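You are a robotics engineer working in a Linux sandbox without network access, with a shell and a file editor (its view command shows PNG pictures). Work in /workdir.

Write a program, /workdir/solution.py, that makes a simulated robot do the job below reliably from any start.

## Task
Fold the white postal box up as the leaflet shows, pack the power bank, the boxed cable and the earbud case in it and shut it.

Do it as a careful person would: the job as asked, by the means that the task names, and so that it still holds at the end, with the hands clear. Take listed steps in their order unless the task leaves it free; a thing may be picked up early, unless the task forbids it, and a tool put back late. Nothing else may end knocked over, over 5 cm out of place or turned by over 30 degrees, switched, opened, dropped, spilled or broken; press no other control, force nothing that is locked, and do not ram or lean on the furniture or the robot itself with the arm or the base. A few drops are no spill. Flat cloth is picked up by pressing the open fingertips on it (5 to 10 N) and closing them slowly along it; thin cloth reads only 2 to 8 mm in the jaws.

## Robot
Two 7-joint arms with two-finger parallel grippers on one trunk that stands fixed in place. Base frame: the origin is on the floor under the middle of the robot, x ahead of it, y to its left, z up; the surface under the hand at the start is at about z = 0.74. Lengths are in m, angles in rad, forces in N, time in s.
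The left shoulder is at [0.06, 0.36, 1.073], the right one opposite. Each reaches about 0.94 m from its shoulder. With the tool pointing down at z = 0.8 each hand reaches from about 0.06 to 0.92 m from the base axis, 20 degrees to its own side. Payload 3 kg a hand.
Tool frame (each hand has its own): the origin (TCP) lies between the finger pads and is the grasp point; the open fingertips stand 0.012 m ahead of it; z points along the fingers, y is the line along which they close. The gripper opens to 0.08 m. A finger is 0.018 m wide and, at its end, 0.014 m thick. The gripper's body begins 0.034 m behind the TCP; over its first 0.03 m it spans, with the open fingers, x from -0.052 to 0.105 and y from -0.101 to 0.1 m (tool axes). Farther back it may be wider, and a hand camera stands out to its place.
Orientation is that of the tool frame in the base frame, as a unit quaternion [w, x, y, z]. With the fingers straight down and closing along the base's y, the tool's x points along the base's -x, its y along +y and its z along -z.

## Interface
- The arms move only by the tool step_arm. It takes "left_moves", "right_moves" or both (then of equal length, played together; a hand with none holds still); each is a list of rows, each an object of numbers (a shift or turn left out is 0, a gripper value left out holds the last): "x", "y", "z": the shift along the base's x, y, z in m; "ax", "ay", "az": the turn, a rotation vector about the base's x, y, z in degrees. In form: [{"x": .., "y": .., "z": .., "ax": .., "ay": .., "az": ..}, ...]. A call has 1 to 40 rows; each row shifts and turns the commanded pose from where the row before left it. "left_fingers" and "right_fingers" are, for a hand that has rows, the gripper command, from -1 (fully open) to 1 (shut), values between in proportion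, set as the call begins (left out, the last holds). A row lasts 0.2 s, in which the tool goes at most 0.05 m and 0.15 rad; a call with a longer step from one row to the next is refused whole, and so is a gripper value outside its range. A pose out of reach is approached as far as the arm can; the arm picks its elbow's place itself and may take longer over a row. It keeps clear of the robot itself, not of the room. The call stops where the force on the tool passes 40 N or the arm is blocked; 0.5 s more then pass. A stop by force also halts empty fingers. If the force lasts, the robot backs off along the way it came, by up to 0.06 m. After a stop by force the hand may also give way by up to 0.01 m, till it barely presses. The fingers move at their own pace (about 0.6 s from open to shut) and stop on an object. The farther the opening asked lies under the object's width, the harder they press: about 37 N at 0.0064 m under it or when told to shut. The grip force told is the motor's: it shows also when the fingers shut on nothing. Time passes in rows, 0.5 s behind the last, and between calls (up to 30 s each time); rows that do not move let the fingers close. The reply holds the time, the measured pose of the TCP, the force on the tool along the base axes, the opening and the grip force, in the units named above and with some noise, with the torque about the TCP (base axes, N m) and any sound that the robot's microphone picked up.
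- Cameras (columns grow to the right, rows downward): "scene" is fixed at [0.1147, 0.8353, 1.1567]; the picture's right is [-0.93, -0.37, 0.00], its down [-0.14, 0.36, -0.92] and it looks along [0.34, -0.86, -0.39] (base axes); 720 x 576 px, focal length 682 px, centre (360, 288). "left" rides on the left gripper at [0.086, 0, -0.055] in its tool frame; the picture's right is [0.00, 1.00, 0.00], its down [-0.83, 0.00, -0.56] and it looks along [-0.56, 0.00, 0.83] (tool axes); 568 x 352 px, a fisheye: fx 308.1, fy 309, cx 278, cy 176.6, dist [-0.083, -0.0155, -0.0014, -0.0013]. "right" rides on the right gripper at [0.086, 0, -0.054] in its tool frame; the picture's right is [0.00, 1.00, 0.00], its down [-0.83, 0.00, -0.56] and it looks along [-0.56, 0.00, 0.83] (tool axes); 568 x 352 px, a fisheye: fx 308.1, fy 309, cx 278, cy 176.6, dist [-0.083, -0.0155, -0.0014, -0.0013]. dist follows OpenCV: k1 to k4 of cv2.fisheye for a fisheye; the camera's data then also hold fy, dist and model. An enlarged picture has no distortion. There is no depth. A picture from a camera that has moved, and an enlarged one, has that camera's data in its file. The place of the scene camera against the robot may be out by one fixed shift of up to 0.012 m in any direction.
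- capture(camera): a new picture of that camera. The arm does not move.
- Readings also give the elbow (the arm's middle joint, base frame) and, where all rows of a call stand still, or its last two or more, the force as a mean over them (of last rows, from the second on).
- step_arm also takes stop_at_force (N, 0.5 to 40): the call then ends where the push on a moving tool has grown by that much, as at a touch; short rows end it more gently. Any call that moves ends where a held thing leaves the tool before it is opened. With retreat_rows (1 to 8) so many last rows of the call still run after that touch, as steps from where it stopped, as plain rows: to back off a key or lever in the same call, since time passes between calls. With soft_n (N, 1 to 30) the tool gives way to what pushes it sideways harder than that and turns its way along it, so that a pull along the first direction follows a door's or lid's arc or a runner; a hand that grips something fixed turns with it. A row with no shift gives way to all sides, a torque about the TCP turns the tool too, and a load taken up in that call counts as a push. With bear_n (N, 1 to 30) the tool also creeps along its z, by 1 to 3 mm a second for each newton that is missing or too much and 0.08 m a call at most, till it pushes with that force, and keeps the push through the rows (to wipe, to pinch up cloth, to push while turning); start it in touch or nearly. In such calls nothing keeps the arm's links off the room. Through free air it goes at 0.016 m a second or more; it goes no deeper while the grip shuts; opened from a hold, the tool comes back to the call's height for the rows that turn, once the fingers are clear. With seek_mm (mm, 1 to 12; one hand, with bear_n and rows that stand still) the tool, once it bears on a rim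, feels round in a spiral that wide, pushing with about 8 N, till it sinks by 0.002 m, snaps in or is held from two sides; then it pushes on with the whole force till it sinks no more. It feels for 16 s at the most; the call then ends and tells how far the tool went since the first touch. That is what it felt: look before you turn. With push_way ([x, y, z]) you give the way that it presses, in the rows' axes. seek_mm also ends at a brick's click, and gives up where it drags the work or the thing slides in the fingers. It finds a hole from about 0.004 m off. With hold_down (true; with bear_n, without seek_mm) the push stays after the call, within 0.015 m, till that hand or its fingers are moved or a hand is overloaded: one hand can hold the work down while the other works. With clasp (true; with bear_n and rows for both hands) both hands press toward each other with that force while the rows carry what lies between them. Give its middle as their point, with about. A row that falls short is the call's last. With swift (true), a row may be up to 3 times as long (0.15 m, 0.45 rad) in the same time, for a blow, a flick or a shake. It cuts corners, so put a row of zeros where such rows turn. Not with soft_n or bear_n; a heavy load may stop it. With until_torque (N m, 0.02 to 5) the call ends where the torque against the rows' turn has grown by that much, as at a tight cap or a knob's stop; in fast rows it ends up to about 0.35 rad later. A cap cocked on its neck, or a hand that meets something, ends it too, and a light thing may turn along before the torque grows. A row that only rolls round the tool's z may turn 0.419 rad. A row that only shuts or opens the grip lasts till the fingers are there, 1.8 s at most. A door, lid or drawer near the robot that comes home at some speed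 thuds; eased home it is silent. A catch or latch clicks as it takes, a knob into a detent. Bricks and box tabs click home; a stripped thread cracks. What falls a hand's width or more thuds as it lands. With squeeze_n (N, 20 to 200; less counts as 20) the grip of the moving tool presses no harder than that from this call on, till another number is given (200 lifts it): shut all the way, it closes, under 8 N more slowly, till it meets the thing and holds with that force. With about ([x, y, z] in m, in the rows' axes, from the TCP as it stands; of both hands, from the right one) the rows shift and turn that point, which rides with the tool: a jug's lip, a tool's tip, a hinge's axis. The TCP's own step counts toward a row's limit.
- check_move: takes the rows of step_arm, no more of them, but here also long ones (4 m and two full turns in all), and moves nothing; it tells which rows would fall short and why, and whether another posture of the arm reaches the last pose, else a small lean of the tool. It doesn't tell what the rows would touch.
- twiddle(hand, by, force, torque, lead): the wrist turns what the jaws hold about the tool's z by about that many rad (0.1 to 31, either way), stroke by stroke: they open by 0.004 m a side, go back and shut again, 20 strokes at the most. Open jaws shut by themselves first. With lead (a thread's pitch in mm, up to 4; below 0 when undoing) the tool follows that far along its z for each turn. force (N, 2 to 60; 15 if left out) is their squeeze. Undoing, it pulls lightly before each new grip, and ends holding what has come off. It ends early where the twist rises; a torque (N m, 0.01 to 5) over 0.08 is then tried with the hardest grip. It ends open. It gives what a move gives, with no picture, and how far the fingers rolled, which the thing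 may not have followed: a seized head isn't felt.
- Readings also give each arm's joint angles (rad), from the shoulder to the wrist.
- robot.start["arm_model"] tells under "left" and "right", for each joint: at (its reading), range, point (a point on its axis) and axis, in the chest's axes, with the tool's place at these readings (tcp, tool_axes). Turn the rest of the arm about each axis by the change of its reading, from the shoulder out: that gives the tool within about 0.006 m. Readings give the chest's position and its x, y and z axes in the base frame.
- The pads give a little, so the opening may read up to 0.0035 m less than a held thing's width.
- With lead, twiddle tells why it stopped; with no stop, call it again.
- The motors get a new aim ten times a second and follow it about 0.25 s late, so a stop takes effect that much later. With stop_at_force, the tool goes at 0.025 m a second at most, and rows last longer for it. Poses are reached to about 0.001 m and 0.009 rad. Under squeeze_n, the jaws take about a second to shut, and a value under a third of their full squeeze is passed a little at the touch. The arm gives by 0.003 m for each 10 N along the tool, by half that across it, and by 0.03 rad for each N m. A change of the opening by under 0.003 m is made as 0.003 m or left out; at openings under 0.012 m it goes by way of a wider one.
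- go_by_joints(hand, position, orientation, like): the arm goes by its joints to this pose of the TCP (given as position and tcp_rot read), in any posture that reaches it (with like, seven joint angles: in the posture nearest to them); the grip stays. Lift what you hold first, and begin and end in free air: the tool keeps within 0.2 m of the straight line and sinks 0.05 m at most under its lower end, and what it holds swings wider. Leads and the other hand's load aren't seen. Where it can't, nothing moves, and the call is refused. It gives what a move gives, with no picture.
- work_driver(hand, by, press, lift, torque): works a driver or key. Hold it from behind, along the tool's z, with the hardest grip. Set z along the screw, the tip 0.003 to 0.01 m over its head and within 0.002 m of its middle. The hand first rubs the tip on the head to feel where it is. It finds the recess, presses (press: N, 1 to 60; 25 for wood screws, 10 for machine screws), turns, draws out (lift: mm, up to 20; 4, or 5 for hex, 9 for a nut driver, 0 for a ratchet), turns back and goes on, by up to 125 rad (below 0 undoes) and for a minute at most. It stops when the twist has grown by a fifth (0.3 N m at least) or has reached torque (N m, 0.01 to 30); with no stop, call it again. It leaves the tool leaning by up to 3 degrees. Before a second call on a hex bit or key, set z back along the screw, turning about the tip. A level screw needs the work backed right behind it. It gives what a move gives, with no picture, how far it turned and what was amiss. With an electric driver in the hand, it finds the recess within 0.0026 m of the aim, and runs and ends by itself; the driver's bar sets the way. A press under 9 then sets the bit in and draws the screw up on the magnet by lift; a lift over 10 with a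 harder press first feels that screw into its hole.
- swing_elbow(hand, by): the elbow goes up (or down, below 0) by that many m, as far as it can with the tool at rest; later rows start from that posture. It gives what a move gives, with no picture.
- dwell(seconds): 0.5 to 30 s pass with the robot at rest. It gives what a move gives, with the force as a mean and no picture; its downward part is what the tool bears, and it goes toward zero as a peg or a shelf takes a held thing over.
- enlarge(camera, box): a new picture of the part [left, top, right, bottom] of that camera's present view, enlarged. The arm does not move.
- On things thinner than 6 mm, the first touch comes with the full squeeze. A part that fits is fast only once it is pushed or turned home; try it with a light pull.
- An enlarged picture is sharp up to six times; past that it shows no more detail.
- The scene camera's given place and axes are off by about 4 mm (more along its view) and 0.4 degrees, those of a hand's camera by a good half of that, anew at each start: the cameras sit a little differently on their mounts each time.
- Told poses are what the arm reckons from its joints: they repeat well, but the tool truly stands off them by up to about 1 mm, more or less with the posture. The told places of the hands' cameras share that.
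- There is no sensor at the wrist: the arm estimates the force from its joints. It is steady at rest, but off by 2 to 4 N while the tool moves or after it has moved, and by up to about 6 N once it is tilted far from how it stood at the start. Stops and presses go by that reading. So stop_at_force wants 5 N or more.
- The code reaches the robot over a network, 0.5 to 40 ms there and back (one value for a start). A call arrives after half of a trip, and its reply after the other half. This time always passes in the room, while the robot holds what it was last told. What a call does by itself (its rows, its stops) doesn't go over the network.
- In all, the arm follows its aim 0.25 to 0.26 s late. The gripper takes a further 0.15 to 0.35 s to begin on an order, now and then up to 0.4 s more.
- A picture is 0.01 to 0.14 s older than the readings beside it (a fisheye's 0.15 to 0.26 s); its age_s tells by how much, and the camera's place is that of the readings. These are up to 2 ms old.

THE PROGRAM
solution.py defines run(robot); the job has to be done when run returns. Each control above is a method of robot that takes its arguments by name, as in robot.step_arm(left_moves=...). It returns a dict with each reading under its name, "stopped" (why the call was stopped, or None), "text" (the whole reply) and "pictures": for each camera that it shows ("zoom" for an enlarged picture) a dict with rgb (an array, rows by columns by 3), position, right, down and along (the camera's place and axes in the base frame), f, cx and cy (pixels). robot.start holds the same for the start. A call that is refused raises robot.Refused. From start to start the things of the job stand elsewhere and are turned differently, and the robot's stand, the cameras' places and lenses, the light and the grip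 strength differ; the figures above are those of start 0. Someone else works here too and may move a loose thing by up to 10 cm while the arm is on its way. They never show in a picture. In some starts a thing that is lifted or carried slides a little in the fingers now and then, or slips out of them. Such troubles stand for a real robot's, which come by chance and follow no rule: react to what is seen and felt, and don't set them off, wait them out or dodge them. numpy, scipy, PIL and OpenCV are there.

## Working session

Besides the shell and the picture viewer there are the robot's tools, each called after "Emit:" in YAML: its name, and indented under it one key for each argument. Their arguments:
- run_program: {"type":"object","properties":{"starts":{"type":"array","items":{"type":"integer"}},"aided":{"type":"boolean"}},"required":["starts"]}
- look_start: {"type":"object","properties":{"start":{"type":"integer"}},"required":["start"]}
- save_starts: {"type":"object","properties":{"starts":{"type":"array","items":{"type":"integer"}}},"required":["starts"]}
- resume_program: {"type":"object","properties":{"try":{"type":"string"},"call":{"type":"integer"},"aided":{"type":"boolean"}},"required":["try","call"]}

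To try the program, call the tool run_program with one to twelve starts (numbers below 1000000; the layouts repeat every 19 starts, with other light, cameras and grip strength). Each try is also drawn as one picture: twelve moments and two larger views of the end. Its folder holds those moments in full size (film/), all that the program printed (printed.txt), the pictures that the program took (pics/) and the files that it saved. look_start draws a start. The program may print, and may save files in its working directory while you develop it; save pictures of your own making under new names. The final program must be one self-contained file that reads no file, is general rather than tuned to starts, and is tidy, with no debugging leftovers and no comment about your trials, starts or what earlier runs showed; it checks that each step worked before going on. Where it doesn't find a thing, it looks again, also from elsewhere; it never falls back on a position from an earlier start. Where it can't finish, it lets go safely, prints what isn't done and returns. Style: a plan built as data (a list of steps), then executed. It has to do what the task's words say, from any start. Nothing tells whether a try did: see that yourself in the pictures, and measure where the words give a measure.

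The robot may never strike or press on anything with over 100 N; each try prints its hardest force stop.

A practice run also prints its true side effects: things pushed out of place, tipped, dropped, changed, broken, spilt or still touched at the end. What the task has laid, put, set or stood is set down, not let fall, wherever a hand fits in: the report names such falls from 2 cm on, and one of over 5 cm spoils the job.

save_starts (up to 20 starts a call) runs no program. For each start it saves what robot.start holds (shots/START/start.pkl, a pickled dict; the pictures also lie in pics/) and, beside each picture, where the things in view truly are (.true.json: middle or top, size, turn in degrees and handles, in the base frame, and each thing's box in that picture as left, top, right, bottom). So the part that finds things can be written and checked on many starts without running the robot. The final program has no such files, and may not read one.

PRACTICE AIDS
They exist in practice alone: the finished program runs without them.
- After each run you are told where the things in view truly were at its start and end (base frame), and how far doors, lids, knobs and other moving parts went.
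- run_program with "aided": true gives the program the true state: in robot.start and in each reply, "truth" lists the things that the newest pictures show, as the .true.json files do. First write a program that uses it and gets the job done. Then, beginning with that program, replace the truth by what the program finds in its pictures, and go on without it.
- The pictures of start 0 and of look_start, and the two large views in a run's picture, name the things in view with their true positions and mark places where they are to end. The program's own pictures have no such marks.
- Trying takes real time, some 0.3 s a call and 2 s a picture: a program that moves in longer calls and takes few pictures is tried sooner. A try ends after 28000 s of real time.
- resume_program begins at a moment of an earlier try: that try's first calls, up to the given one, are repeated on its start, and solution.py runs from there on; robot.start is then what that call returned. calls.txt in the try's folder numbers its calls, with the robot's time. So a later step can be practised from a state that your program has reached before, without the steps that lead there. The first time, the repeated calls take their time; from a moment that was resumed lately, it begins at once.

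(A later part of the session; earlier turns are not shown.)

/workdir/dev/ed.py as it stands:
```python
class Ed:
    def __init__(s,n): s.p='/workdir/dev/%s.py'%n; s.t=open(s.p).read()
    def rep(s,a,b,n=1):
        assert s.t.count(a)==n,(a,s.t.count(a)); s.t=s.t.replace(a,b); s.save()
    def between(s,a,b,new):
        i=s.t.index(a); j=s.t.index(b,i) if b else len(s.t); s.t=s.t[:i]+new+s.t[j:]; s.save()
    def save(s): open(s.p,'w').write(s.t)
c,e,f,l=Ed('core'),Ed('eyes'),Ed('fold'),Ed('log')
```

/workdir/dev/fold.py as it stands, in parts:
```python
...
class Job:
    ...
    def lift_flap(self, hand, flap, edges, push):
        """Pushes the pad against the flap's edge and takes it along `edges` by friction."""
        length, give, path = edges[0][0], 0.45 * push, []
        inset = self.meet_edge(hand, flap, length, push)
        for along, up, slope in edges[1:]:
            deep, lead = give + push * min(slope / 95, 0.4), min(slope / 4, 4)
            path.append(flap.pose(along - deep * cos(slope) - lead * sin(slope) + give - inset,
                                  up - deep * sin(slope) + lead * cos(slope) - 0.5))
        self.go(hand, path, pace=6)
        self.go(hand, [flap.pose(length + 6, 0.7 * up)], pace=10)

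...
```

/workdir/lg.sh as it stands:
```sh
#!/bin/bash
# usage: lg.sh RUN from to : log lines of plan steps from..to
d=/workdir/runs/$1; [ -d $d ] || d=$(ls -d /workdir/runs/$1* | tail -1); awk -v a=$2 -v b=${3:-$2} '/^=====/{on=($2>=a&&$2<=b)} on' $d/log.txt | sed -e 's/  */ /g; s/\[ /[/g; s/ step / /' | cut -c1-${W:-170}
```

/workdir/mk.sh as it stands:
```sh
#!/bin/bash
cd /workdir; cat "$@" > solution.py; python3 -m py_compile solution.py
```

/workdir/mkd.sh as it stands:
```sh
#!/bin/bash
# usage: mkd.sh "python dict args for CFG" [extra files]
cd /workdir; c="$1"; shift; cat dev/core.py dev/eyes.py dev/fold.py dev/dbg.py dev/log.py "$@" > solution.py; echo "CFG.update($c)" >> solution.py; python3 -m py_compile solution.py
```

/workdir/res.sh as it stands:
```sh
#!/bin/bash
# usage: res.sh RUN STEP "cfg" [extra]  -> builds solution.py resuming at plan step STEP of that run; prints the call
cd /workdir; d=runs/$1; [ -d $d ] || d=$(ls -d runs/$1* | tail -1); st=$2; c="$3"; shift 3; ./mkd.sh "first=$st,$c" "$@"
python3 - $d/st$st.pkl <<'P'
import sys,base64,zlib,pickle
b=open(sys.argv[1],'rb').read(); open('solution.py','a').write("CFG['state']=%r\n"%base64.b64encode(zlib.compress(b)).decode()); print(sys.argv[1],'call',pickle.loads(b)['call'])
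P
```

```bash
cd /workdir && for s in 66 68 70 71 72 73 74 75 76 79; do echo $s; W=170 ./lg.sh 150_start$s 27 27 | grep -A1 -B1 -m1 -E '\*L \[[-0-9. ]+ 2[3-5][0-9]\.[0-9]* [1-4][0-9]\.' | cut -c1-120; done; cat dev/x14.py | head -60
```

```text
66
464 t844 *L [13.5 266.8 5.5] F[2 19 4] o64 W [-9.2 168.4 5.6] F[-3 -6 26] o70 e47 j1.0 e46 j1.3
465 t850 *L [16.3 249.4 27.8] F[2 1 0] o78 d[3.7 9.9 3.8] row 24 (left hand): the force on the tool passed its limit at 
 PRINT the arm stopped: stopped in row 24 (left hand): the force on the tool passed its limit at 41 N (the readings are 
68
473 t778 *L [12.6 267.7 5.4] F[-1 21 6] o62 W [-8.8 169.4 6.3] F[-5 -5 27] o70 e58 j1.4 e22 j0.6
474 t784 *L [15. 248.9 31.8] F[-2 29 22] o66 W [-8.5 165.5 6.2] F[-6 -14 28] o70 e56 j1.4 e22 j0.6
475 t785 *L [11.6 278. 27.4] F[1 2 1] o60 W [-8.6 167.6 6.2] F[-6 -10 27] o70 e59 j1.4 e22 j0.6
70
423 t745 W [-8.9 167.4 6.9] F[-3 -9 26] o70 *L [15.6 265.8 5.4] F[1 21 3] o63 e21 j0.5 e51 j1.3
424 t750 W [-7.7 163.5 6.9] F[-5 -18 28] o69 *L [17.9 246.6 31.8] F[-1 28 22] o66 e21 j0.5 e49 j1.3
425 t752 W [-8.7 168.2 6.9] F[-3 -6 25] o70 *L [13. 277.9 26.1] F[0 0 -1] o60 e21 j0.5 e52 j1.3
71
484 t805 *L [14.5 267.5 5.3] F[2 20 7] o63 W [-7.9 168.6 6. ] F[-3 -7 27] o70 e53 j1.2 e22 j0.6
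485 t811 *L [16.6 250.4 29.3] F[0 30 20] o67 W [-7.6 164.6 6.3] F[-4 -17 29] o69 e52 j1.3 e22 j0.6
486 t812 *L [12.9 278.6 26.6] F[1 1 1] o60 W [-8.7 168.8 6.1] F[-2 -7 26] o69 e54 j1.2 e22 j0.6
72
463 t794 *L [14.7 268.8 5.7] F[-2 17 7] o61 W [-9.1 167.5 5.8] F[-1 -5 25] o69 e52 j1.3 e21 j0.6
464 t800 *L [16.8 250.7 32.3] F[-3 27 24] o63 W [-8.4 164. 5.8] F[-3 -13 28] o69 e50 j1.3 e21 j0.6
465 t801 *L [13.8 277.1 27.7] F[1 -1 0] o60 d[1.2 -0.5 0.9] W [-8.7 165.9 5.7] F[-2 -10 27] o69 e53 j1.3 e21 j0.6
73
519 t863 *L [14.1 268.2 5.2] F[0 22 7] o62 W [-7.8 165.5 6.2] F[0 -9 26] o69 e42 j1.3 e23 j0.5
520 t868 *L [16.3 248.1 32.8] F[-3 28 25] o64 W [-7.4 161.8 6.1] F[-3 -17 28] o69 e41 j1.3 e24 j0.5
521 t870 *L [12.1 277.3 26.4] F[0 0 -1] o60 W [-8.3 165.7 6.4] F[-1 -9 26] o70 e43 j1.3 e23 j0.5
74
459 t765 W [-9.9 167.7 6.4] F[-1 -6 25] o70 *L [14.2 267.4 5.4] F[1 19 5] o61 e22 j0.6 e51 j1.3
460 t770 W [-9.3 163.9 6.3] F[-3 -14 27] o70 *L [16.8 250.5 30.4] F[-4 30 22] o64 e22 j0.6 e49 j1.3
461 t772 W [-9.6 166. 6.5] F[-2 -8 26] o70 *L [13.7 277.3 26.5] F[0 0 0] o60 e22 j0.6 e52 j1.3
75
433 t732 W [-9.5 166.9 5.9] F[0 -7 24] o70 *L [12.8 266.1 4.9] F[0 17 5] o62 e19 j0.5 e46 j1.3
434 t738 W [-8.9 163.6 5.8] F[-1 -14 25] o70 *L [15.2 246.1 33.5] F[-5 24 24] o65 e20 j0.5 e45 j1.3
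435 t739 W [-9.4 166.2 5.9] F[-1 -9 24] o70 *L [12.1 276.9 27.6] F[2 0 0] o60 e19 j0.5 e47 j1.3
76
447 t774 *L [13.7 266.7 5.4] F[-1 19 3] o62 W [-10.3 169.8 6.9] F[-1 -7 26] o70 e62 j1.4 e18 j0.7
448 t779 *L [15.9 253.8 25. ] F[-1 1 -1] o74 d[3.3 16. 1. ] row 22 (left hand): the force on the tool passed its limit a
 PRINT the arm stopped: stopped in row 22 (left hand): the force on the tool passed its limit at 40 N (the readings are 
79
470 t801 *L [14.6 266.6 6.3] F[-1 20 4] o62 W [-9.7 165.9 6. ] F[-2 -7 23] o70 e39 j1.3 e21 j0.5
471 t806 *L [16.6 250. 31.5] F[-4 28 20] o63 W [-9.3 162. 6.2] F[-4 -15 25] o69 e38 j1.4 e21 j0.5
472 t808 *L [12.2 277.9 26.7] F[-2 1 -2] o60 W [-10.5 166.4 5.7] F[-4 -8 24] o70 e40 j1.3 e21 j0.5

def lift_lid_flap(self):
    hand,other,name=self.box.lid_hand,self.box.front_hand,'lid flap'
    for V in CFG['variants']:
        P={**dict(tilt=2.5,aside=22,push=15,hold=26,x=20,hx=-12,hy=170,hl=(-20,0),hyaw=0,hw=70,cuts=[0,1,2,3,4,5],pace=6,yaw=-180,width=60,step=2.5,lead=.25,more=0,ramp=1,drop=0.5,post=None),**V}; o=[]
        if P['post']: self.freshen(*P['post'])
        self.holds.clear(); Flap.pose.__defaults__=(P['tilt'],); push=P['push']
        self.hold(other, (P['hx'],P['hy']), P['hyaw'], P['hl'], P['hold'], P['hw'])
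        flap = Flap(self.box, (P['x'], 264.6), (0, 1), P['yaw'], P['aside'], P['width'])
        self.unsure[name] = range(50)
        self.go(hand, [self.in_lane(flap.pose(43, 150), 340)])
        edges=[chain([37], [a]) for a in steps(0, 60, P['step'])]
        give=0.45*push
        inset = self.meet_edge(hand, flap, 37, push)
        def at(along,up,slope):
            deep, lead = give + P['ramp']*push * min(slope / 95, 0.4)+P['more']*min(slope/2.5,1), min(slope * P['lead'], 4)
            return flap.pose(along - deep * cos(slope) - lead * sin(slope) + give - inset, up - deep * sin(slope) + lead * cos(slope) - P['drop'])
        cuts=P['cuts']
        for i,k in [(0,0),*zip(cuts,cuts[1:])]:
            if k: self.go(hand,[at(*e) for e in edges[i+1:k+1]],pace=P['pace'])
            self.robot.capture(camera='scene'); tr=true_state(self); b=Frame(tr['x'],tr['y'],tr['yaw']) if 'x' in tr else self.box
            if name not in tr: self.robot.capture(camera=hand); tr=true_state(self)
            ang=tr.get(name,-1); f2=Flap(b,flap.hinge,flap.out,flap.yaw,flap.aside,flap.width); x,z=f2.corner(self.arms.pose(hand)); z-=HALF
            F=self.arms.force(hand); fo,fz=F@flap.outward,F[2]
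            o.append('%.1f r%.1f t%.1f F%.0f,%.0f,%.0f'%(ang,x*cos(ang)+z*sin(ang),-x*sin(ang)+z*cos(ang),fo*cos(ang)+fz*sin(ang),-fo*sin(ang)+fz*cos(ang),F@self.box.axes[:,0]))
            if ang<1.5 and k>2: break
        _pr({k:v for k,v in V.items() if k not in('post','cuts')},' | '.join(o),'box',np.array([*self.box.local(b.origin)[:2],b.yaw-self.box.yaw]))
        if k<12: self.go(hand,[flap.pose(43,edges[k][1])],pace=6)
        else: self.go(hand, [flap.pose(43, 0.7 * edges[-1][1])], pace=10)
        self.leave(hand, 340)
        self.look(hand)
        if self.state[name]>6: break
Job.lift_lid_flap=lift_lid_flap; TRIES=1
```

```bash
cd /workdir && python3 - <<'E'
exec(open('/workdir/dev/ed.py').read())
f.rep('deep, lead = give + push * min(slope / 95, 0.4), min(slope / 4, 4)','deep, lead = min(give + push * min(slope / 95, 0.4), 13.5), min(slope / 4, 4)')
E
W=170 ./lg.sh 150_start71 0 32 | grep -n "limit" | cut -c1-170; W=170 ./lg.sh 150_start66 0 32 | grep -n "limit" | cut -c1-170;  ./res.sh 145_start60 27 "last=28"
```

```text
362:345 t553 *W [1.1 -74. 5.1] F[1 0 5] o13 row 4 (right hand): the force on the tool passed its limit at 41 e43 j0.6 e38 j0.6
363:346 t556 *W [2.7 -72.9 3.7] F[0 -1 6] o10 row 8 (right hand): the force on the tool passed its limit at 41 click, click e43 j0.6 e39 j0.5
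304:284 t505 *W [0.5 -74.9 3.8] F[0 1 0] o10 d[0.4 -0.3 12.9] row 4 (right hand): the force on the tool passed its limit at 40 click, click e44 j0.3 e17 j0.4
499:465 t850 *L [16.3 249.4 27.8] F[2 1 0] o78 d[3.7 9.9 3.8] row 24 (left hand): the force on the tool passed its limit at 41 e45 j1.1 e46 j1.3
500: PRINT the arm stopped: stopped in row 24 (left hand): the force on the tool passed its limit at 41 N (the readings are from after the stop); the commanded pose is no
runs/145_start60/st27.pkl call 495
```

Emit:
resume_program:
  try: "145_start60"
  call: 495
  aided: true

```text
start 60: the program ran to its end; ended at 1012 s after 147 calls; force stops 0; side effects: none; picture: runs/151_start60/film.png
truly, at the start (base frame, m): white postal box middle [0.712, 0.056, 0.741], turned 6.0 degrees; power bank middle [0.613, 0.446, 0.75], turned -58.0 degrees; white postal box inside top [0.712, 0.058, 0.743], turned 6.0 degrees; boxed cable middle [0.597, -0.212, 0.75], turned -9.0 degrees; earbud case middle [0.697, -0.446, 0.75], turned 52.0 degrees; white postal box left front ear middle [0.6, -0.059, 0.741], turned to -0.0 degrees (shut 90.0, open 0.0); white postal box left lid wing middle [0.578, 0.239, 0.741], turned to 0.0 degrees (shut 90.0, open 0.0); white postal box left back ear middle [0.578, 0.141, 0.741], turned to 0.0 degrees (shut 90.0, open 0.0); white postal box inner wall middle [0.728, -0.094, 0.741], turned to 0.0 degrees (shut 90.0, open 0.0); white postal box wall top middle [0.725, -0.069, 0.741], turned to -0.0 degrees (shut 90.0, open 0.0); white postal box front wall middle [0.723, -0.043, 0.741], turned to -0.0 degrees (shut 90.0, open 0.0); white postal box left side middle [0.589, 0.043, 0.741], turned to 0.0 degrees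 (shut 90.0, open 0.0); white postal box lid middle [0.691, 0.248, 0.741], turned to 0.0 degrees (shut 90.0, open 0.0); white postal box lid flap middle [0.682, 0.337, 0.741], turned to 0.0 degrees (shut 90.0, open 0.0); white postal box back wall middle [0.701, 0.155, 0.741], turned to -0.0 degrees (shut 90.0, open 0.0); white postal box right lid wing middle [0.805, 0.263, 0.741], turned to 0.0 degrees (shut 90.0, open 0.0)
truly, at the end (base frame, m): white postal box middle [0.648, -0.12, 0.742], turned -4.0 degrees; power bank middle [0.613, 0.446, 0.75], turned -58.0 degrees; white postal box inside top [0.648, -0.119, 0.743], turned -4.0 degrees; boxed cable middle [0.563, -0.47, 0.75], turned 0.0 degrees; earbud case middle [0.697, -0.446, 0.75], turned 52.0 degrees; white postal box wall top middle [0.643, -0.194, 0.787], turned to 80.1 degrees (shut 90.0, open 0.0); white postal box front wall middle [0.643, -0.197, 0.764], turned to 89.4 degrees (shut 90.0, open 0.0); white postal box inner wall middle [0.643, -0.19, 0.766], turned to 98.8 degrees (shut 90.0, open 0.0); white postal box right front ear middle [0.716, -0.198, 0.765], turned to 89.6 degrees (shut 90.0, open 0.0); white postal box lid flap middle [0.665, 0.151, 0.758], turned to 66.7 degrees (shut 90.0, open 0.0); white postal box lid middle [0.66, 0.072, 0.742], turned to 0.0 degrees (shut 90.0, open 0.0); white postal box right lid wing middle [0.757, 0.069, 0.759], turned to 91.7 degrees (shut 90.0, open 0.0); white postal box left lid wing middle [0.565, 0.082, 0.759], turned to 93.1 degrees (shut 90.0, open 0.0); white postal box right side middle [0.75, -0.127, 0.764], turned to 88.7 degrees (shut 90.0, open 0.0); white postal box back wall middle [0.654, -0.021, 0.742], turned to -0.0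 degrees (shut 90.0, open 0.0); white postal box left side middle [0.546, -0.114, 0.764], turned to 90.1 degrees (shut 90.0, open 0.0)
truly, parts that move: white postal box left front ear turns from 90 (shut) to 0 (open) degrees: -0 at the start, -0 to -0 on the way, -0 at the end; white postal box left lid wing turns from 90 (shut) to 0 (open) degrees: 0 at the start, 0 to 93.2 on the way, 93.1 at the end; white postal box left back ear turns from 90 (shut) to 0 (open) degrees: 0 at the start, 0 to 89.8 on the way, 89.8 at the end; white postal box inner wall turns from 90 (shut) to 0 (open) degrees: 0 at the start, 0 to 98.8 on the way, 98.8 at the end; white postal box wall top turns from 90 (shut) to 0 (open) degrees: -0 at the start, -0 to 80.1 on the way, 80.1 at the end; white postal box front wall turns from 90 (shut) to 0 (open) degrees: -0 at the start, -0 to 89.4 on the way, 89.4 at the end; white postal box left side turns from 90 (shut) to 0 (open) degrees: 0 at the start, 0 to 90.1 on the way, 90.1 at the end; white postal box lid turns from 90 (shut) to 0 (open) degrees: 0 at the start, 0 to 0.1 on the way, 0 at the end
[27] the lid flap is lifted by only -0 mm
lflap=-2/1 lflap=-1/1 lflap=-2/0 lflap=21/23 lflap=66/67
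[28] END call 642 t=1011
```

```bash
cd /workdir && W=130 ./lg.sh 151_start60 27 27 | grep -E '\*L \[[-0-9. ]+ 2[3-7][0-9]\.[0-9]* [0-9]+\.|LOOK' | cut -c1-110 | head -70; echo; W=130 ./lg.sh 149_start60 27 27 | grep -E '\*L \[[-0-9. ]+ 2[3-7][0-9]\.[0-9]* [0-9]+\.|LOOK' | cut -c1-110 | head -20
```

```text
 LOOK (503, 'left') [1.2 0.2 0.3] | x 0.6555 y -0.1121 yaw -2.01
506 t822 *L [11.4 277.5 84.5] F[0 1 -1] o60 W [-8.3 168.3 6. ] F[1 0 24] o70 e40 j1.4 e21 j0.5
507 t823 *L [12.5 277.3 12.7] F[2 3 2] o60 W [-8.3 168.3 6. ] F[0 0 25] o70 e40 j1.3 e21 j0.5
508 t824 *L [11.9 276. 4.9] F[-2 1 6] o60 W [-8.3 168.2 6. ] F[1 1 24] o70 e40 j1.3 e21 j0.5
509 t825 *L [11.9 276. 4.9] F[0 1 2] o60 W [-8.3 168.2 6. ] F[1 0 24] o70 e39 j1.3 e21 j0.5
510 t826 *L [12.2 271.2 4.7] F[-1 4 0] o60 W [-8.3 168.3 6. ] F[1 0 25] o70 e39 j1.3 e21 j0.5
511 t827 *L [12.2 270.8 4.6] F[-4 10 4] o61 W [-8.3 168.2 6. ] F[1 0 24] o70 e39 j1.3 e21 j0.5
512 t828 *L [12.5 269.9 4.5] F[-5 14 5] o61 W [-8.3 168. 6. ] F[1 0 24] o70 e39 j1.3 e21 j0.5
513 t829 *L [13. 268.6 4.9] F[-4 16 5] o62 W [-8.4 167.3 6.1] F[1 -1 25] o70 e39 j1.3 e21 j0.5
514 t830 *L [13.4 267.8 4.8] F[-3 18 5] o62 W [-8.1 166.7 6. ] F[0 -3 25] o70 e39 j1.3 e21 j0.5
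515 t830 *L [13.5 267.3 4.9] F[-3 20 5] o62 W [-8.1 166.4 6. ] F[0 -4 26] o70 e39 j1.3 e21 j0.5
516 t831 *L [13.7 266.8 4.8] F[-3 20 5] o62 W [-8.1 166.2 6. ] F[0 -4 26] o70 e39 j1.3 e21 j0.5
517 t832 *L [13.9 266.1 4.8] F[-3 21 5] o63 W [-8.3 165.5 6.1] F[-1 -5 26] o70 e39 j1.3 e21 j0.5
518 t837 *L [13.8 238. 26. ] F[7 3 -1] o60 W [-8.5 165.2 6.1] F[-6 -7 26] o70 e37 j1.4 e21 j0.5
519 t839 *L [12.1 277.6 26.5] F[-2 0 -1] o60 W [-8.8 166.3 6. ] F[-4 -4 25] o70 e40 j1.3 e21 j0.5
520 t840 *L [12.9 278.1 81.6] F[-2 0 -1] o60 W [-8.8 166.3 6. ] F[-4 -5 25] o70 e40 j1.4 e21 j0.5
 LOOK (523, 'left') [-0. -0.9 0.1] lflap=-2/1 | x 0.6533 y -0.1155 yaw -2.49
 LOOK (532, 'left') [0.9 -0.1 0.2] | x 0.6544 y -0.1144 yaw -2.26
535 t857 *L [12.6 277.8 84.1] F[-2 1 1] o60 W [-10.5 168.6 6. ] F[1 -1 24] o70 e40 j1.4 e21 j0.5
536 t858 *L [12.4 277.9 12.2] F[-1 0 0] o60 W [-10.5 168.6 6. ] F[1 -1 24] o70 e39 j1.3 e21 j0.5
537 t859 *L [13. 277. 4.9] F[-4 1 6] o60 W [-10.5 168.6 6. ] F[1 -1 24] o70 e39 j1.3 e21 j0.5
538 t860 *L [13. 277.1 5. ] F[-2 1 3] o60 d[0.3 1.5 1. ] W [-10.5 168.6 6. ] F[1 -1 24] o70 e39 j1.3 e21 j0.5
539 t861 *L [12.9 271.6 4.7] F[-1 3 1] o60 d[0.3 1.5 0.7] W [-10.5 168.6 6. ] F[1 -1 24] o70 e39 j1.3 e21 j0.5
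540 t862 *L [13. 271.4 4.6] F[-6 7 4] o60 W [-10.5 168.6 6. ] F[1 -1 24] o70 e39 j1.3 e21 j0.5
541 t863 *L [13.1 270.8 4.8] F[-6 12 5] o61 W [-10.4 168.4 6. ] F[1 -2 24] o70 e39 j1.3 e21 j0.5
542 t864 *L [13.8 269.8 4.7] F[-4 15 5] o62 W [-10.4 167.8 6. ] F[1 -2 24] o70 e39 j1.3 e21 j0.5
543 t865 *L [14.2 268.7 4.9] F[-1 17 4] o62 W [-10.4 167.2 6. ] F[1 -4 26] o70 e39 j1.3 e21 j0.5
544 t865 *L [14.7 267.6 4.8] F[-2 19 6] o63 W [-10.1 166.3 6. ] F[0 -6 25] o70 e38 j1.3 e21 j0.5
545 t871 *L [13.6 238.8 26.7] F[3 4 -1] o60 d[1. 2.1 0.4] W [-10.1 165.7 6. ] F[0 -7 25] o70 e37 j1.4 e21 j0.5
546 t872 *L [12.7 279.2 26.5] F[-1 -1 -2] o60 d[0.1 1.6 -0.3] W [-10.2 166.5 6. ] F[0 -6 24] o70 e40 j1.4 e21 
547 t873 *L [12.5 279. 80.6] F[-1 1 -1] o60 W [-10.2 166.5 6. ] F[1 -6 24] o70 e40 j1.4 e21 j0.5
 LOOK (550, 'left') [0.5 -0.7 0.1] lflap=-1/1 | x 0.6527 y -0.1169 yaw -2.82
 LOOK (559, 'left') [0.9 0.2 0.3] | x 0.6528 y -0.1161 yaw -2.53
562 t890 *L [12.2 276.8 85.6] F[0 2 -2] o60 d[-0.5 -0.9 1.2] W [-9.9 169.1 6. ] F[1 0 23] o70 e40 j1.4 e21 j0.
563 t891 *L [12.5 276.3 12.5] F[0 2 -1] o60 W [-9.9 169.1 6. ] F[0 -1 23] o70 e39 j1.3 e21 j0.5
564 t893 *L [12.3 274.6 4.8] F[-1 0 2] o60 d[-0.4 -1.1 2.2] W [-9.9 169.1 6. ] F[1 0 22] o70 e39 j1.3 e21 j0.5
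565 t893 *L [11.9 274.4 5. ] F[0 1 -1] o60 d[-0.8 -1.2 1.1] W [-9.9 169.1 6. ] F[1 0 23] o70 e39 j1.3 e21 j0.5
566 t894 *L [12.7 271.1 4.8] F[-2 3 0] o60 W [-9.9 169.1 6. ] F[1 0 23] o70 e39 j1.3 e21 j0.5
567 t896 *L [12.8 270.5 5. ] F[-2 9 1] o61 W [-9.9 169.1 6. ] F[1 0 23] o70 e39 j1.3 e21 j0.5
568 t896 *L [13.1 270. 4.9] F[-3 12 1] o62 W [-9.8 168.9 6. ] F[1 -1 23] o70 e38 j1.3 e21 j0.5
569 t897 *L [14. 268.9 5. ] F[-3 15 4] o62 W [-9.6 168.2 6. ] F[2 -2 23] o70 e38 j1.3 e21 j0.5
570 t898 *L [14.3 268.4 5. ] F[-2 16 4] o62 W [-9.5 167.9 6. ] F[1 -3 23] o70 e38 j1.3 e21 j0.5
571 t903 *L [14. 238.8 27.9] F[2 3 0] o60 d[1.4 -0.6 1.6] W [-9.7 166.9 6.1] F[-3 -5 24] o70 e37 j1.4 e21 j0.5
572 t905 *L [12.5 276.9 28.1] F[-1 0 0] o60 W [-9.7 167.2 6.1] F[-2 -5 25] o70 e40 j1.4 e21 j0.5
573 t906 *L [13.1 277.1 82.5] F[-1 0 -2] o60 d[0.4 -0.6 1.6] W [-9.7 167.3 6.1] F[-2 -4 24] o70 e40 j1.4 e21 j
 LOOK (576, 'left') [0.5 -0.6 0.2] lflap=-2/0 | x 0.6512 y -0.1185 yaw -3.11
 LOOK (593, 'right') [-1.3 1.1 -0. ] | x 0.6490 y -0.1170 yaw -3.22
 LOOK (602, 'right') [-0.1 -0.1 -0. ] | x 0.6502 y -0.1182 yaw -3.19
 LOOK (610, 'left') [0.7 -0.3 0.2] | x 0.6514 y -0.1178 yaw -3.03
613 t963 *L [12.4 277.1 84.1] F[-2 1 -1] o60 W [-12.4 170.8 6. ] F[4 1 23] o70 e40 j1.4 e21 j0.5
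614 t964 *L [12.9 276.6 12.1] F[0 -1 0] o60 W [-12.3 170.8 6. ] F[2 1 24] o70 e39 j1.3 e21 j0.5
615 t965 *L [13. 276.1 5. ] F[-2 0 4] o60 W [-12.3 170.8 6. ] F[2 1 24] o70 e39 j1.3 e21 j0.5
616 t966 *L [13. 276.1 5.1] F[0 -1 2] o60 W [-12.3 170.8 6. ] F[2 1 24] o70 e39 j1.3 e21 j0.5
617 t967 *L [13.5 271.5 4.9] F[-2 4 1] o60 d[0.9 1.4 0.9] W [-12.3 170.8 6. ] F[2 1 24] o70 e39 j1.3 e21 j0.5
618 t968 *L [13.5 270.9 4.8] F[-2 7 1] o61 W [-12.3 170.8 6. ] F[2 1 24] o70 e38 j1.3 e21 j0.5
619 t969 *L [13.9 269.8 4.8] F[-4 13 4] o62 W [-12.4 170. 6. ] F[1 0 23] o70 e38 j1.3 e21 j0.5
620 t970 *L [14.1 268.8 4.7] F[-4 16 4] o62 W [-12.4 169.6 6. ] F[0 -2 23] o70 e38 j1.3 e21 j0.5
621 t971 *L [14.1 268.7 4.7] F[-1 15 2] o62 W [-12.4 169.5 6. ] F[0 -2 23] o70 e38 j1.3 e21 j0.5
622 t971 *L [14.6 267.8 4.7] F[-3 17 4] o62 W [-12.2 169.1 6. ] F[0 -3 24] o70 e38 j1.3 e21 j0.5
623 t977 *L [15.4 249.3 33.6] F[-5 20 17] o64 W [-12.3 166.2 5.7] F[-2 -9 25] o70 e37 j1.4 e21 j0.5
624 t978 *L [13.1 277.8 26.8] F[-1 -1 0] o60 W [-12.4 167.2 5.8] F[-2 -8 25] o70 e39 j1.4 e21 j0.5
625 t979 *L [12.4 278. 80.3] F[-1 1 -2] o60 W [-12.4 167.2 5.8] F[-1 -8 23] o70 e40 j1.4 e21 j0.5
 LOOK (628, 'left') [-0.1 -0.7 0. ] lflap=21/23 | x 0.6483 y -0.1219 yaw -3.85

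 LOOK (503, 'left') [0.6 0.5 0.2] | x 0.6549 y -0.1122 yaw -2.08
506 t821 *L [11.8 277.6 84.1] F[-2 0 0] o60 W [-8.5 167.9 6.1] F[1 1 23] o70 e40 j1.4 e21 j0.5
507 t823 *L [12.3 277.7 12.3] F[1 4 1] o60 W [-8.4 167.8 6.1] F[1 1 23] o70 e40 j1.3 e21 j0.5
508 t824 *L [12. 276.3 4.8] F[-3 2 4] o60 W [-8.5 167.8 6.1] F[2 1 22] o70 e40 j1.3 e21 j0.5
509 t825 *L [12.1 276.4 4.9] F[-1 1 2] o60 W [-8.5 167.8 6.1] F[2 1 23] o70 e40 j1.3 e21 j0.5
510 t826 *L [12.3 271. 4.9] F[-1 4 1] o60 W [-8.5 167.8 6.1] F[2 1 22] o70 e39 j1.3 e21 j0.5
511 t827 *L [12.4 270.5 4.8] F[-2 9 4] o60 W [-8.5 167.8 6.1] F[2 1 22] o70 e39 j1.3 e21 j0.5
512 t828 *L [12.7 269.7 4.8] F[-2 13 4] o61 W [-8.4 167.3 6.1] F[1 0 23] o70 e39 j1.3 e21 j0.5
513 t828 *L [13.2 268.2 4.8] F[-2 15 5] o62 W [-8.4 166.4 6. ] F[1 -2 24] o70 e39 j1.3 e21 j0.5
514 t829 *L [13.9 267.2 5.1] F[-2 17 5] o62 W [-8.3 165.5 6. ] F[1 -3 24] o70 e39 j1.3 e21 j0.5
515 t830 *L [14.2 266.2 4.7] F[-2 19 5] o62 W [-8.2 164.7 5.9] F[-1 -5 25] o70 e39 j1.3 e21 j0.5
516 t836 *L [16.2 243.4 34.3] F[-7 22 24] o64 W [-7.4 160.8 5.9] F[-2 -13 26] o70 e37 j1.4 e21 j0.5
517 t837 *L [12.5 277.9 27.4] F[0 0 -1] o60 W [-8.4 164.3 5.9] F[-3 -4 25] o70 e40 j1.3 e21 j0.5
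518 t838 *L [11.7 278.4 80.8] F[-1 0 -1] o60 W [-8.4 164.3 5.9] F[-2 -4 24] o70 e41 j1.4 e21 j0.5
 LOOK (521, 'left') [1.1 0.2 0.2] lflap=24/26 | x 0.6543 y -0.1164 yaw -2.41
```

```bash
cd /workdir && ls pics | head -80; ls runs | head -20
```

```text
a.png
all_scene.png
lay.png
leaf.png
m_left.png
m_scene.png
t.png
t1.png
002_start2
003_start15
004_start1
005_start1
006_start1
007_start1
008_start1
009_start1
010_start1
011_start12
012_start12
013_start18
014_start5
015_start5
016_start5
017_start5
018_start5
019_start5
020_start5
021_start5
```

View /workdir/pics/leaf.png

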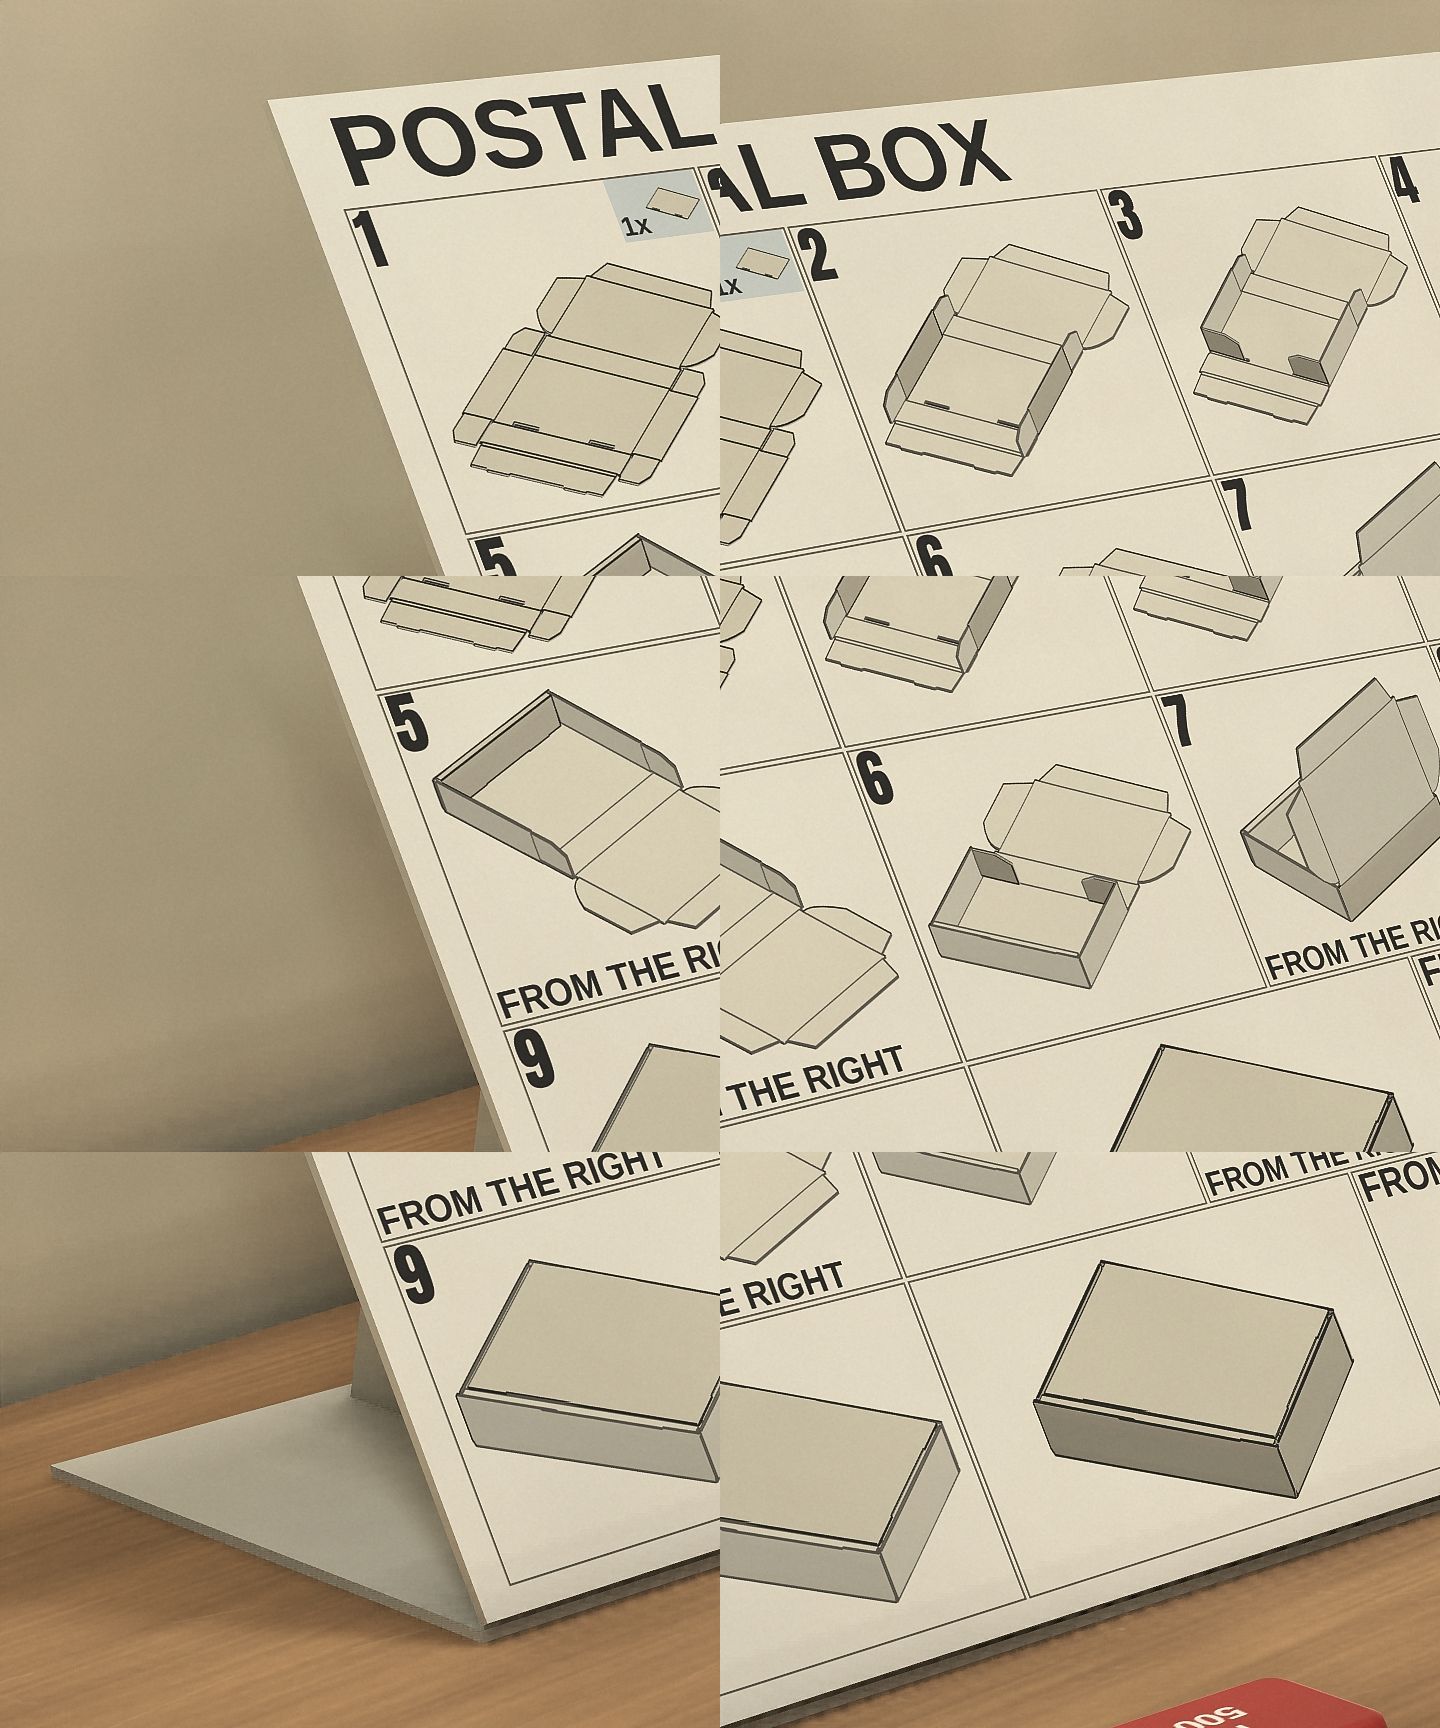

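View /workdir/runs/150_start76/film.png

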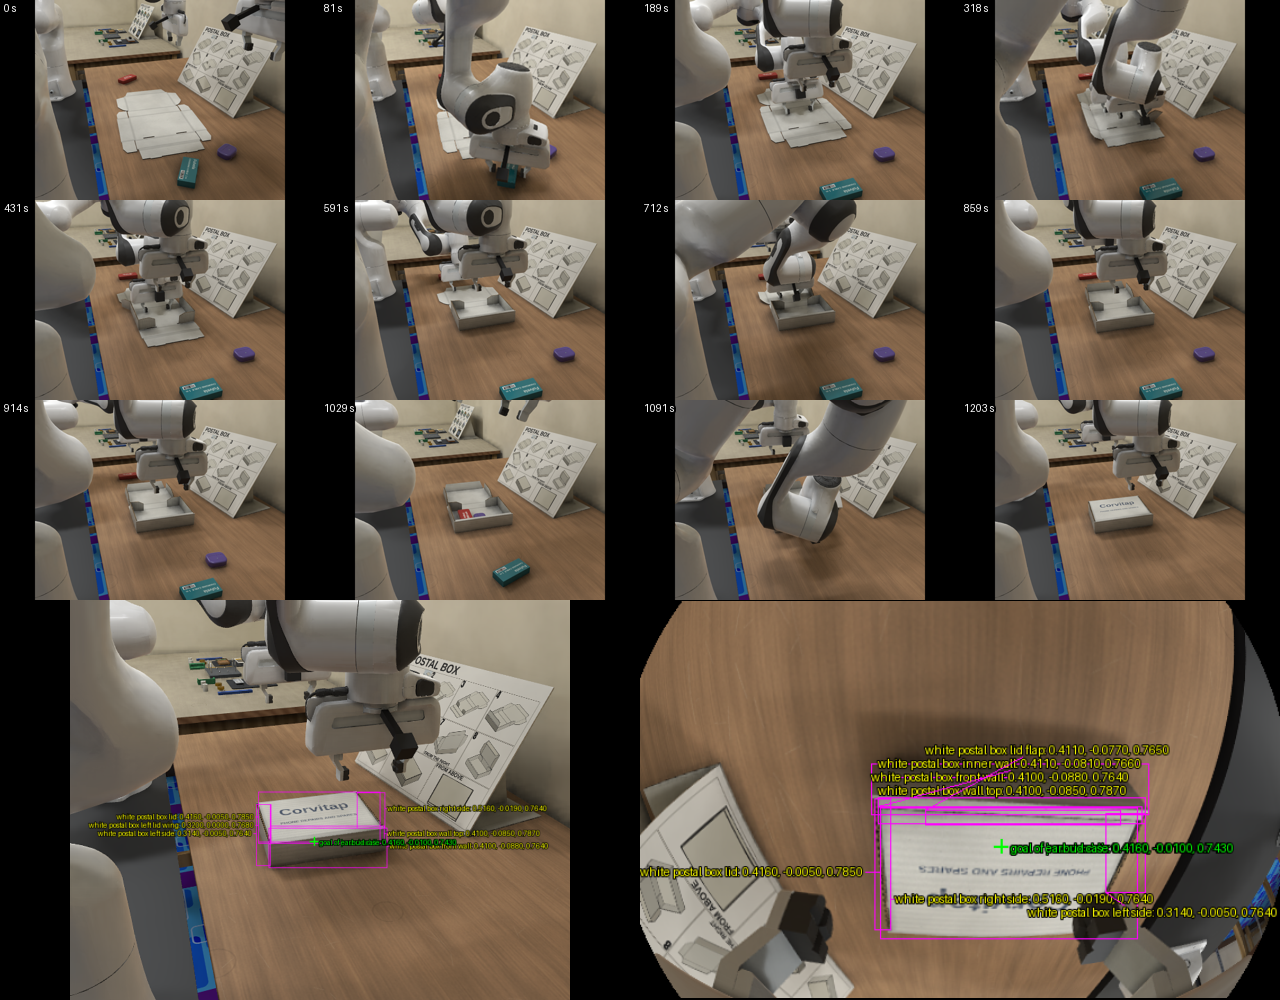

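```bash
cd /workdir && for d in runs/1[2-5]*; do [ -f $d/log.txt ] && awk -v d=$(basename $d) '/^=====/{st=$2} /held thing left/ && !/PRINT/ && (st==1||st==14||st==18||(st>=29&&st<=31)) {print d, st, $0}' $d/log.txt; done | sed -e 's/  */ /g; s/\[ /[/g' | cut -c1-150; grep -l "slid by\|reach the bottom\|isn't in its place" runs/1[2-5]*/printed.txt
```

```text
122_start3 1 25 t45 step *W [-187.7 -424.5 34. ] F[0 1 0] o23 d[13.8 53.1 0. ] row 14 (right hand): the held thing left the tool; the commanded e58 j1
126_start2 1 44 t78 step *W [103.4 -339.7 33.7] F[0 1 3] o36 row 27 (right hand): the held thing left the tool; the commanded e36 j0.6 e29 j0.6
128_start12 29 540 t905 step *L [-11. 514.6 65.8] F[1 2 0] o41 d[36.4 474. 0.8] row 16 (left hand): the held thing left the tool; the commanded e34 j0
142_start47 1 44 t84 step *W [67.6 -431.4 35.5] F[-1 2 2] o34 row 32 (right hand): the held thing left the tool; the commanded e65 j1.4 e35 j0.1
142_start47 30 620 t1150 step *L [61.6 678.3 64.9] F[3 0 -2] o36 d[-2.5 -22.4 -0.1] row 38 (left hand): the held thing left the tool; the commanded e3
145_start61 1 63 t107 step *L [-146.1 428.3 35.3] F[0 0 -2] o16 d[-0.4 -5.2 0.6] row 23 (left hand): the held thing left the tool; the commanded e33 j
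150_start71 31 565 t942 step *W [-62.1 -381.6 65.2] F[1 -1 2] o33 d[-111.2 -402.7 0.2] row 5 (right hand): the held thing left the tool; the commanded
150_start72 1 44 t82 step *W [210.1 -272.6 34.7] F[2 0 1] o27 d[-24.1 67.8 0.7] row 14 (right hand): the held thing left the tool; the commanded e62 j
150_start72 29 498 t856 step *W [244.5 -267.8 65.3] F[1 -1 0] o23 d[244.5 -240.8 0.3] row 5 (right hand): the held thing left the tool; the commanded 
150_start73 1 25 t49 step *L [243. 283.6 33.7] F[-2 -1 0] o22 d[-13. -22.3 -0.3] row 6 (left hand): the held thing left the tool; the commanded p e35 
150_start76 29 511 t880 step *W [70. -253.2 64.9] F[1 -1 0] o34 d[70. -226.2 -0.1] row 11 (right hand): the held thing left the tool; the commanded e6
150_start76 31 596 t1006 step *W [31.2 -265.8 64.5] F[0 -1 0] o32 d[-17.8 -286.8 -0.5] row 11 (right hand): the held thing left the tool; the commande
runs/128_start10/printed.txt
runs/128_start13/printed.txt
runs/128_start9/printed.txt
runs/142_start47/printed.txt
```

```bash
cd /workdir && ./mk.sh dev/core.py dev/eyes.py dev/fold.py && cp solution.py dev/solution_u1.py && wc solution.py && (python3 -m pyflakes solution.py 2>&1 | head); grep -n -i "open(\|truth\|CFG\|debug" solution.py
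```

```text
 1406  8878 73623 solution.py
python3.13: No module named pyflakes
```

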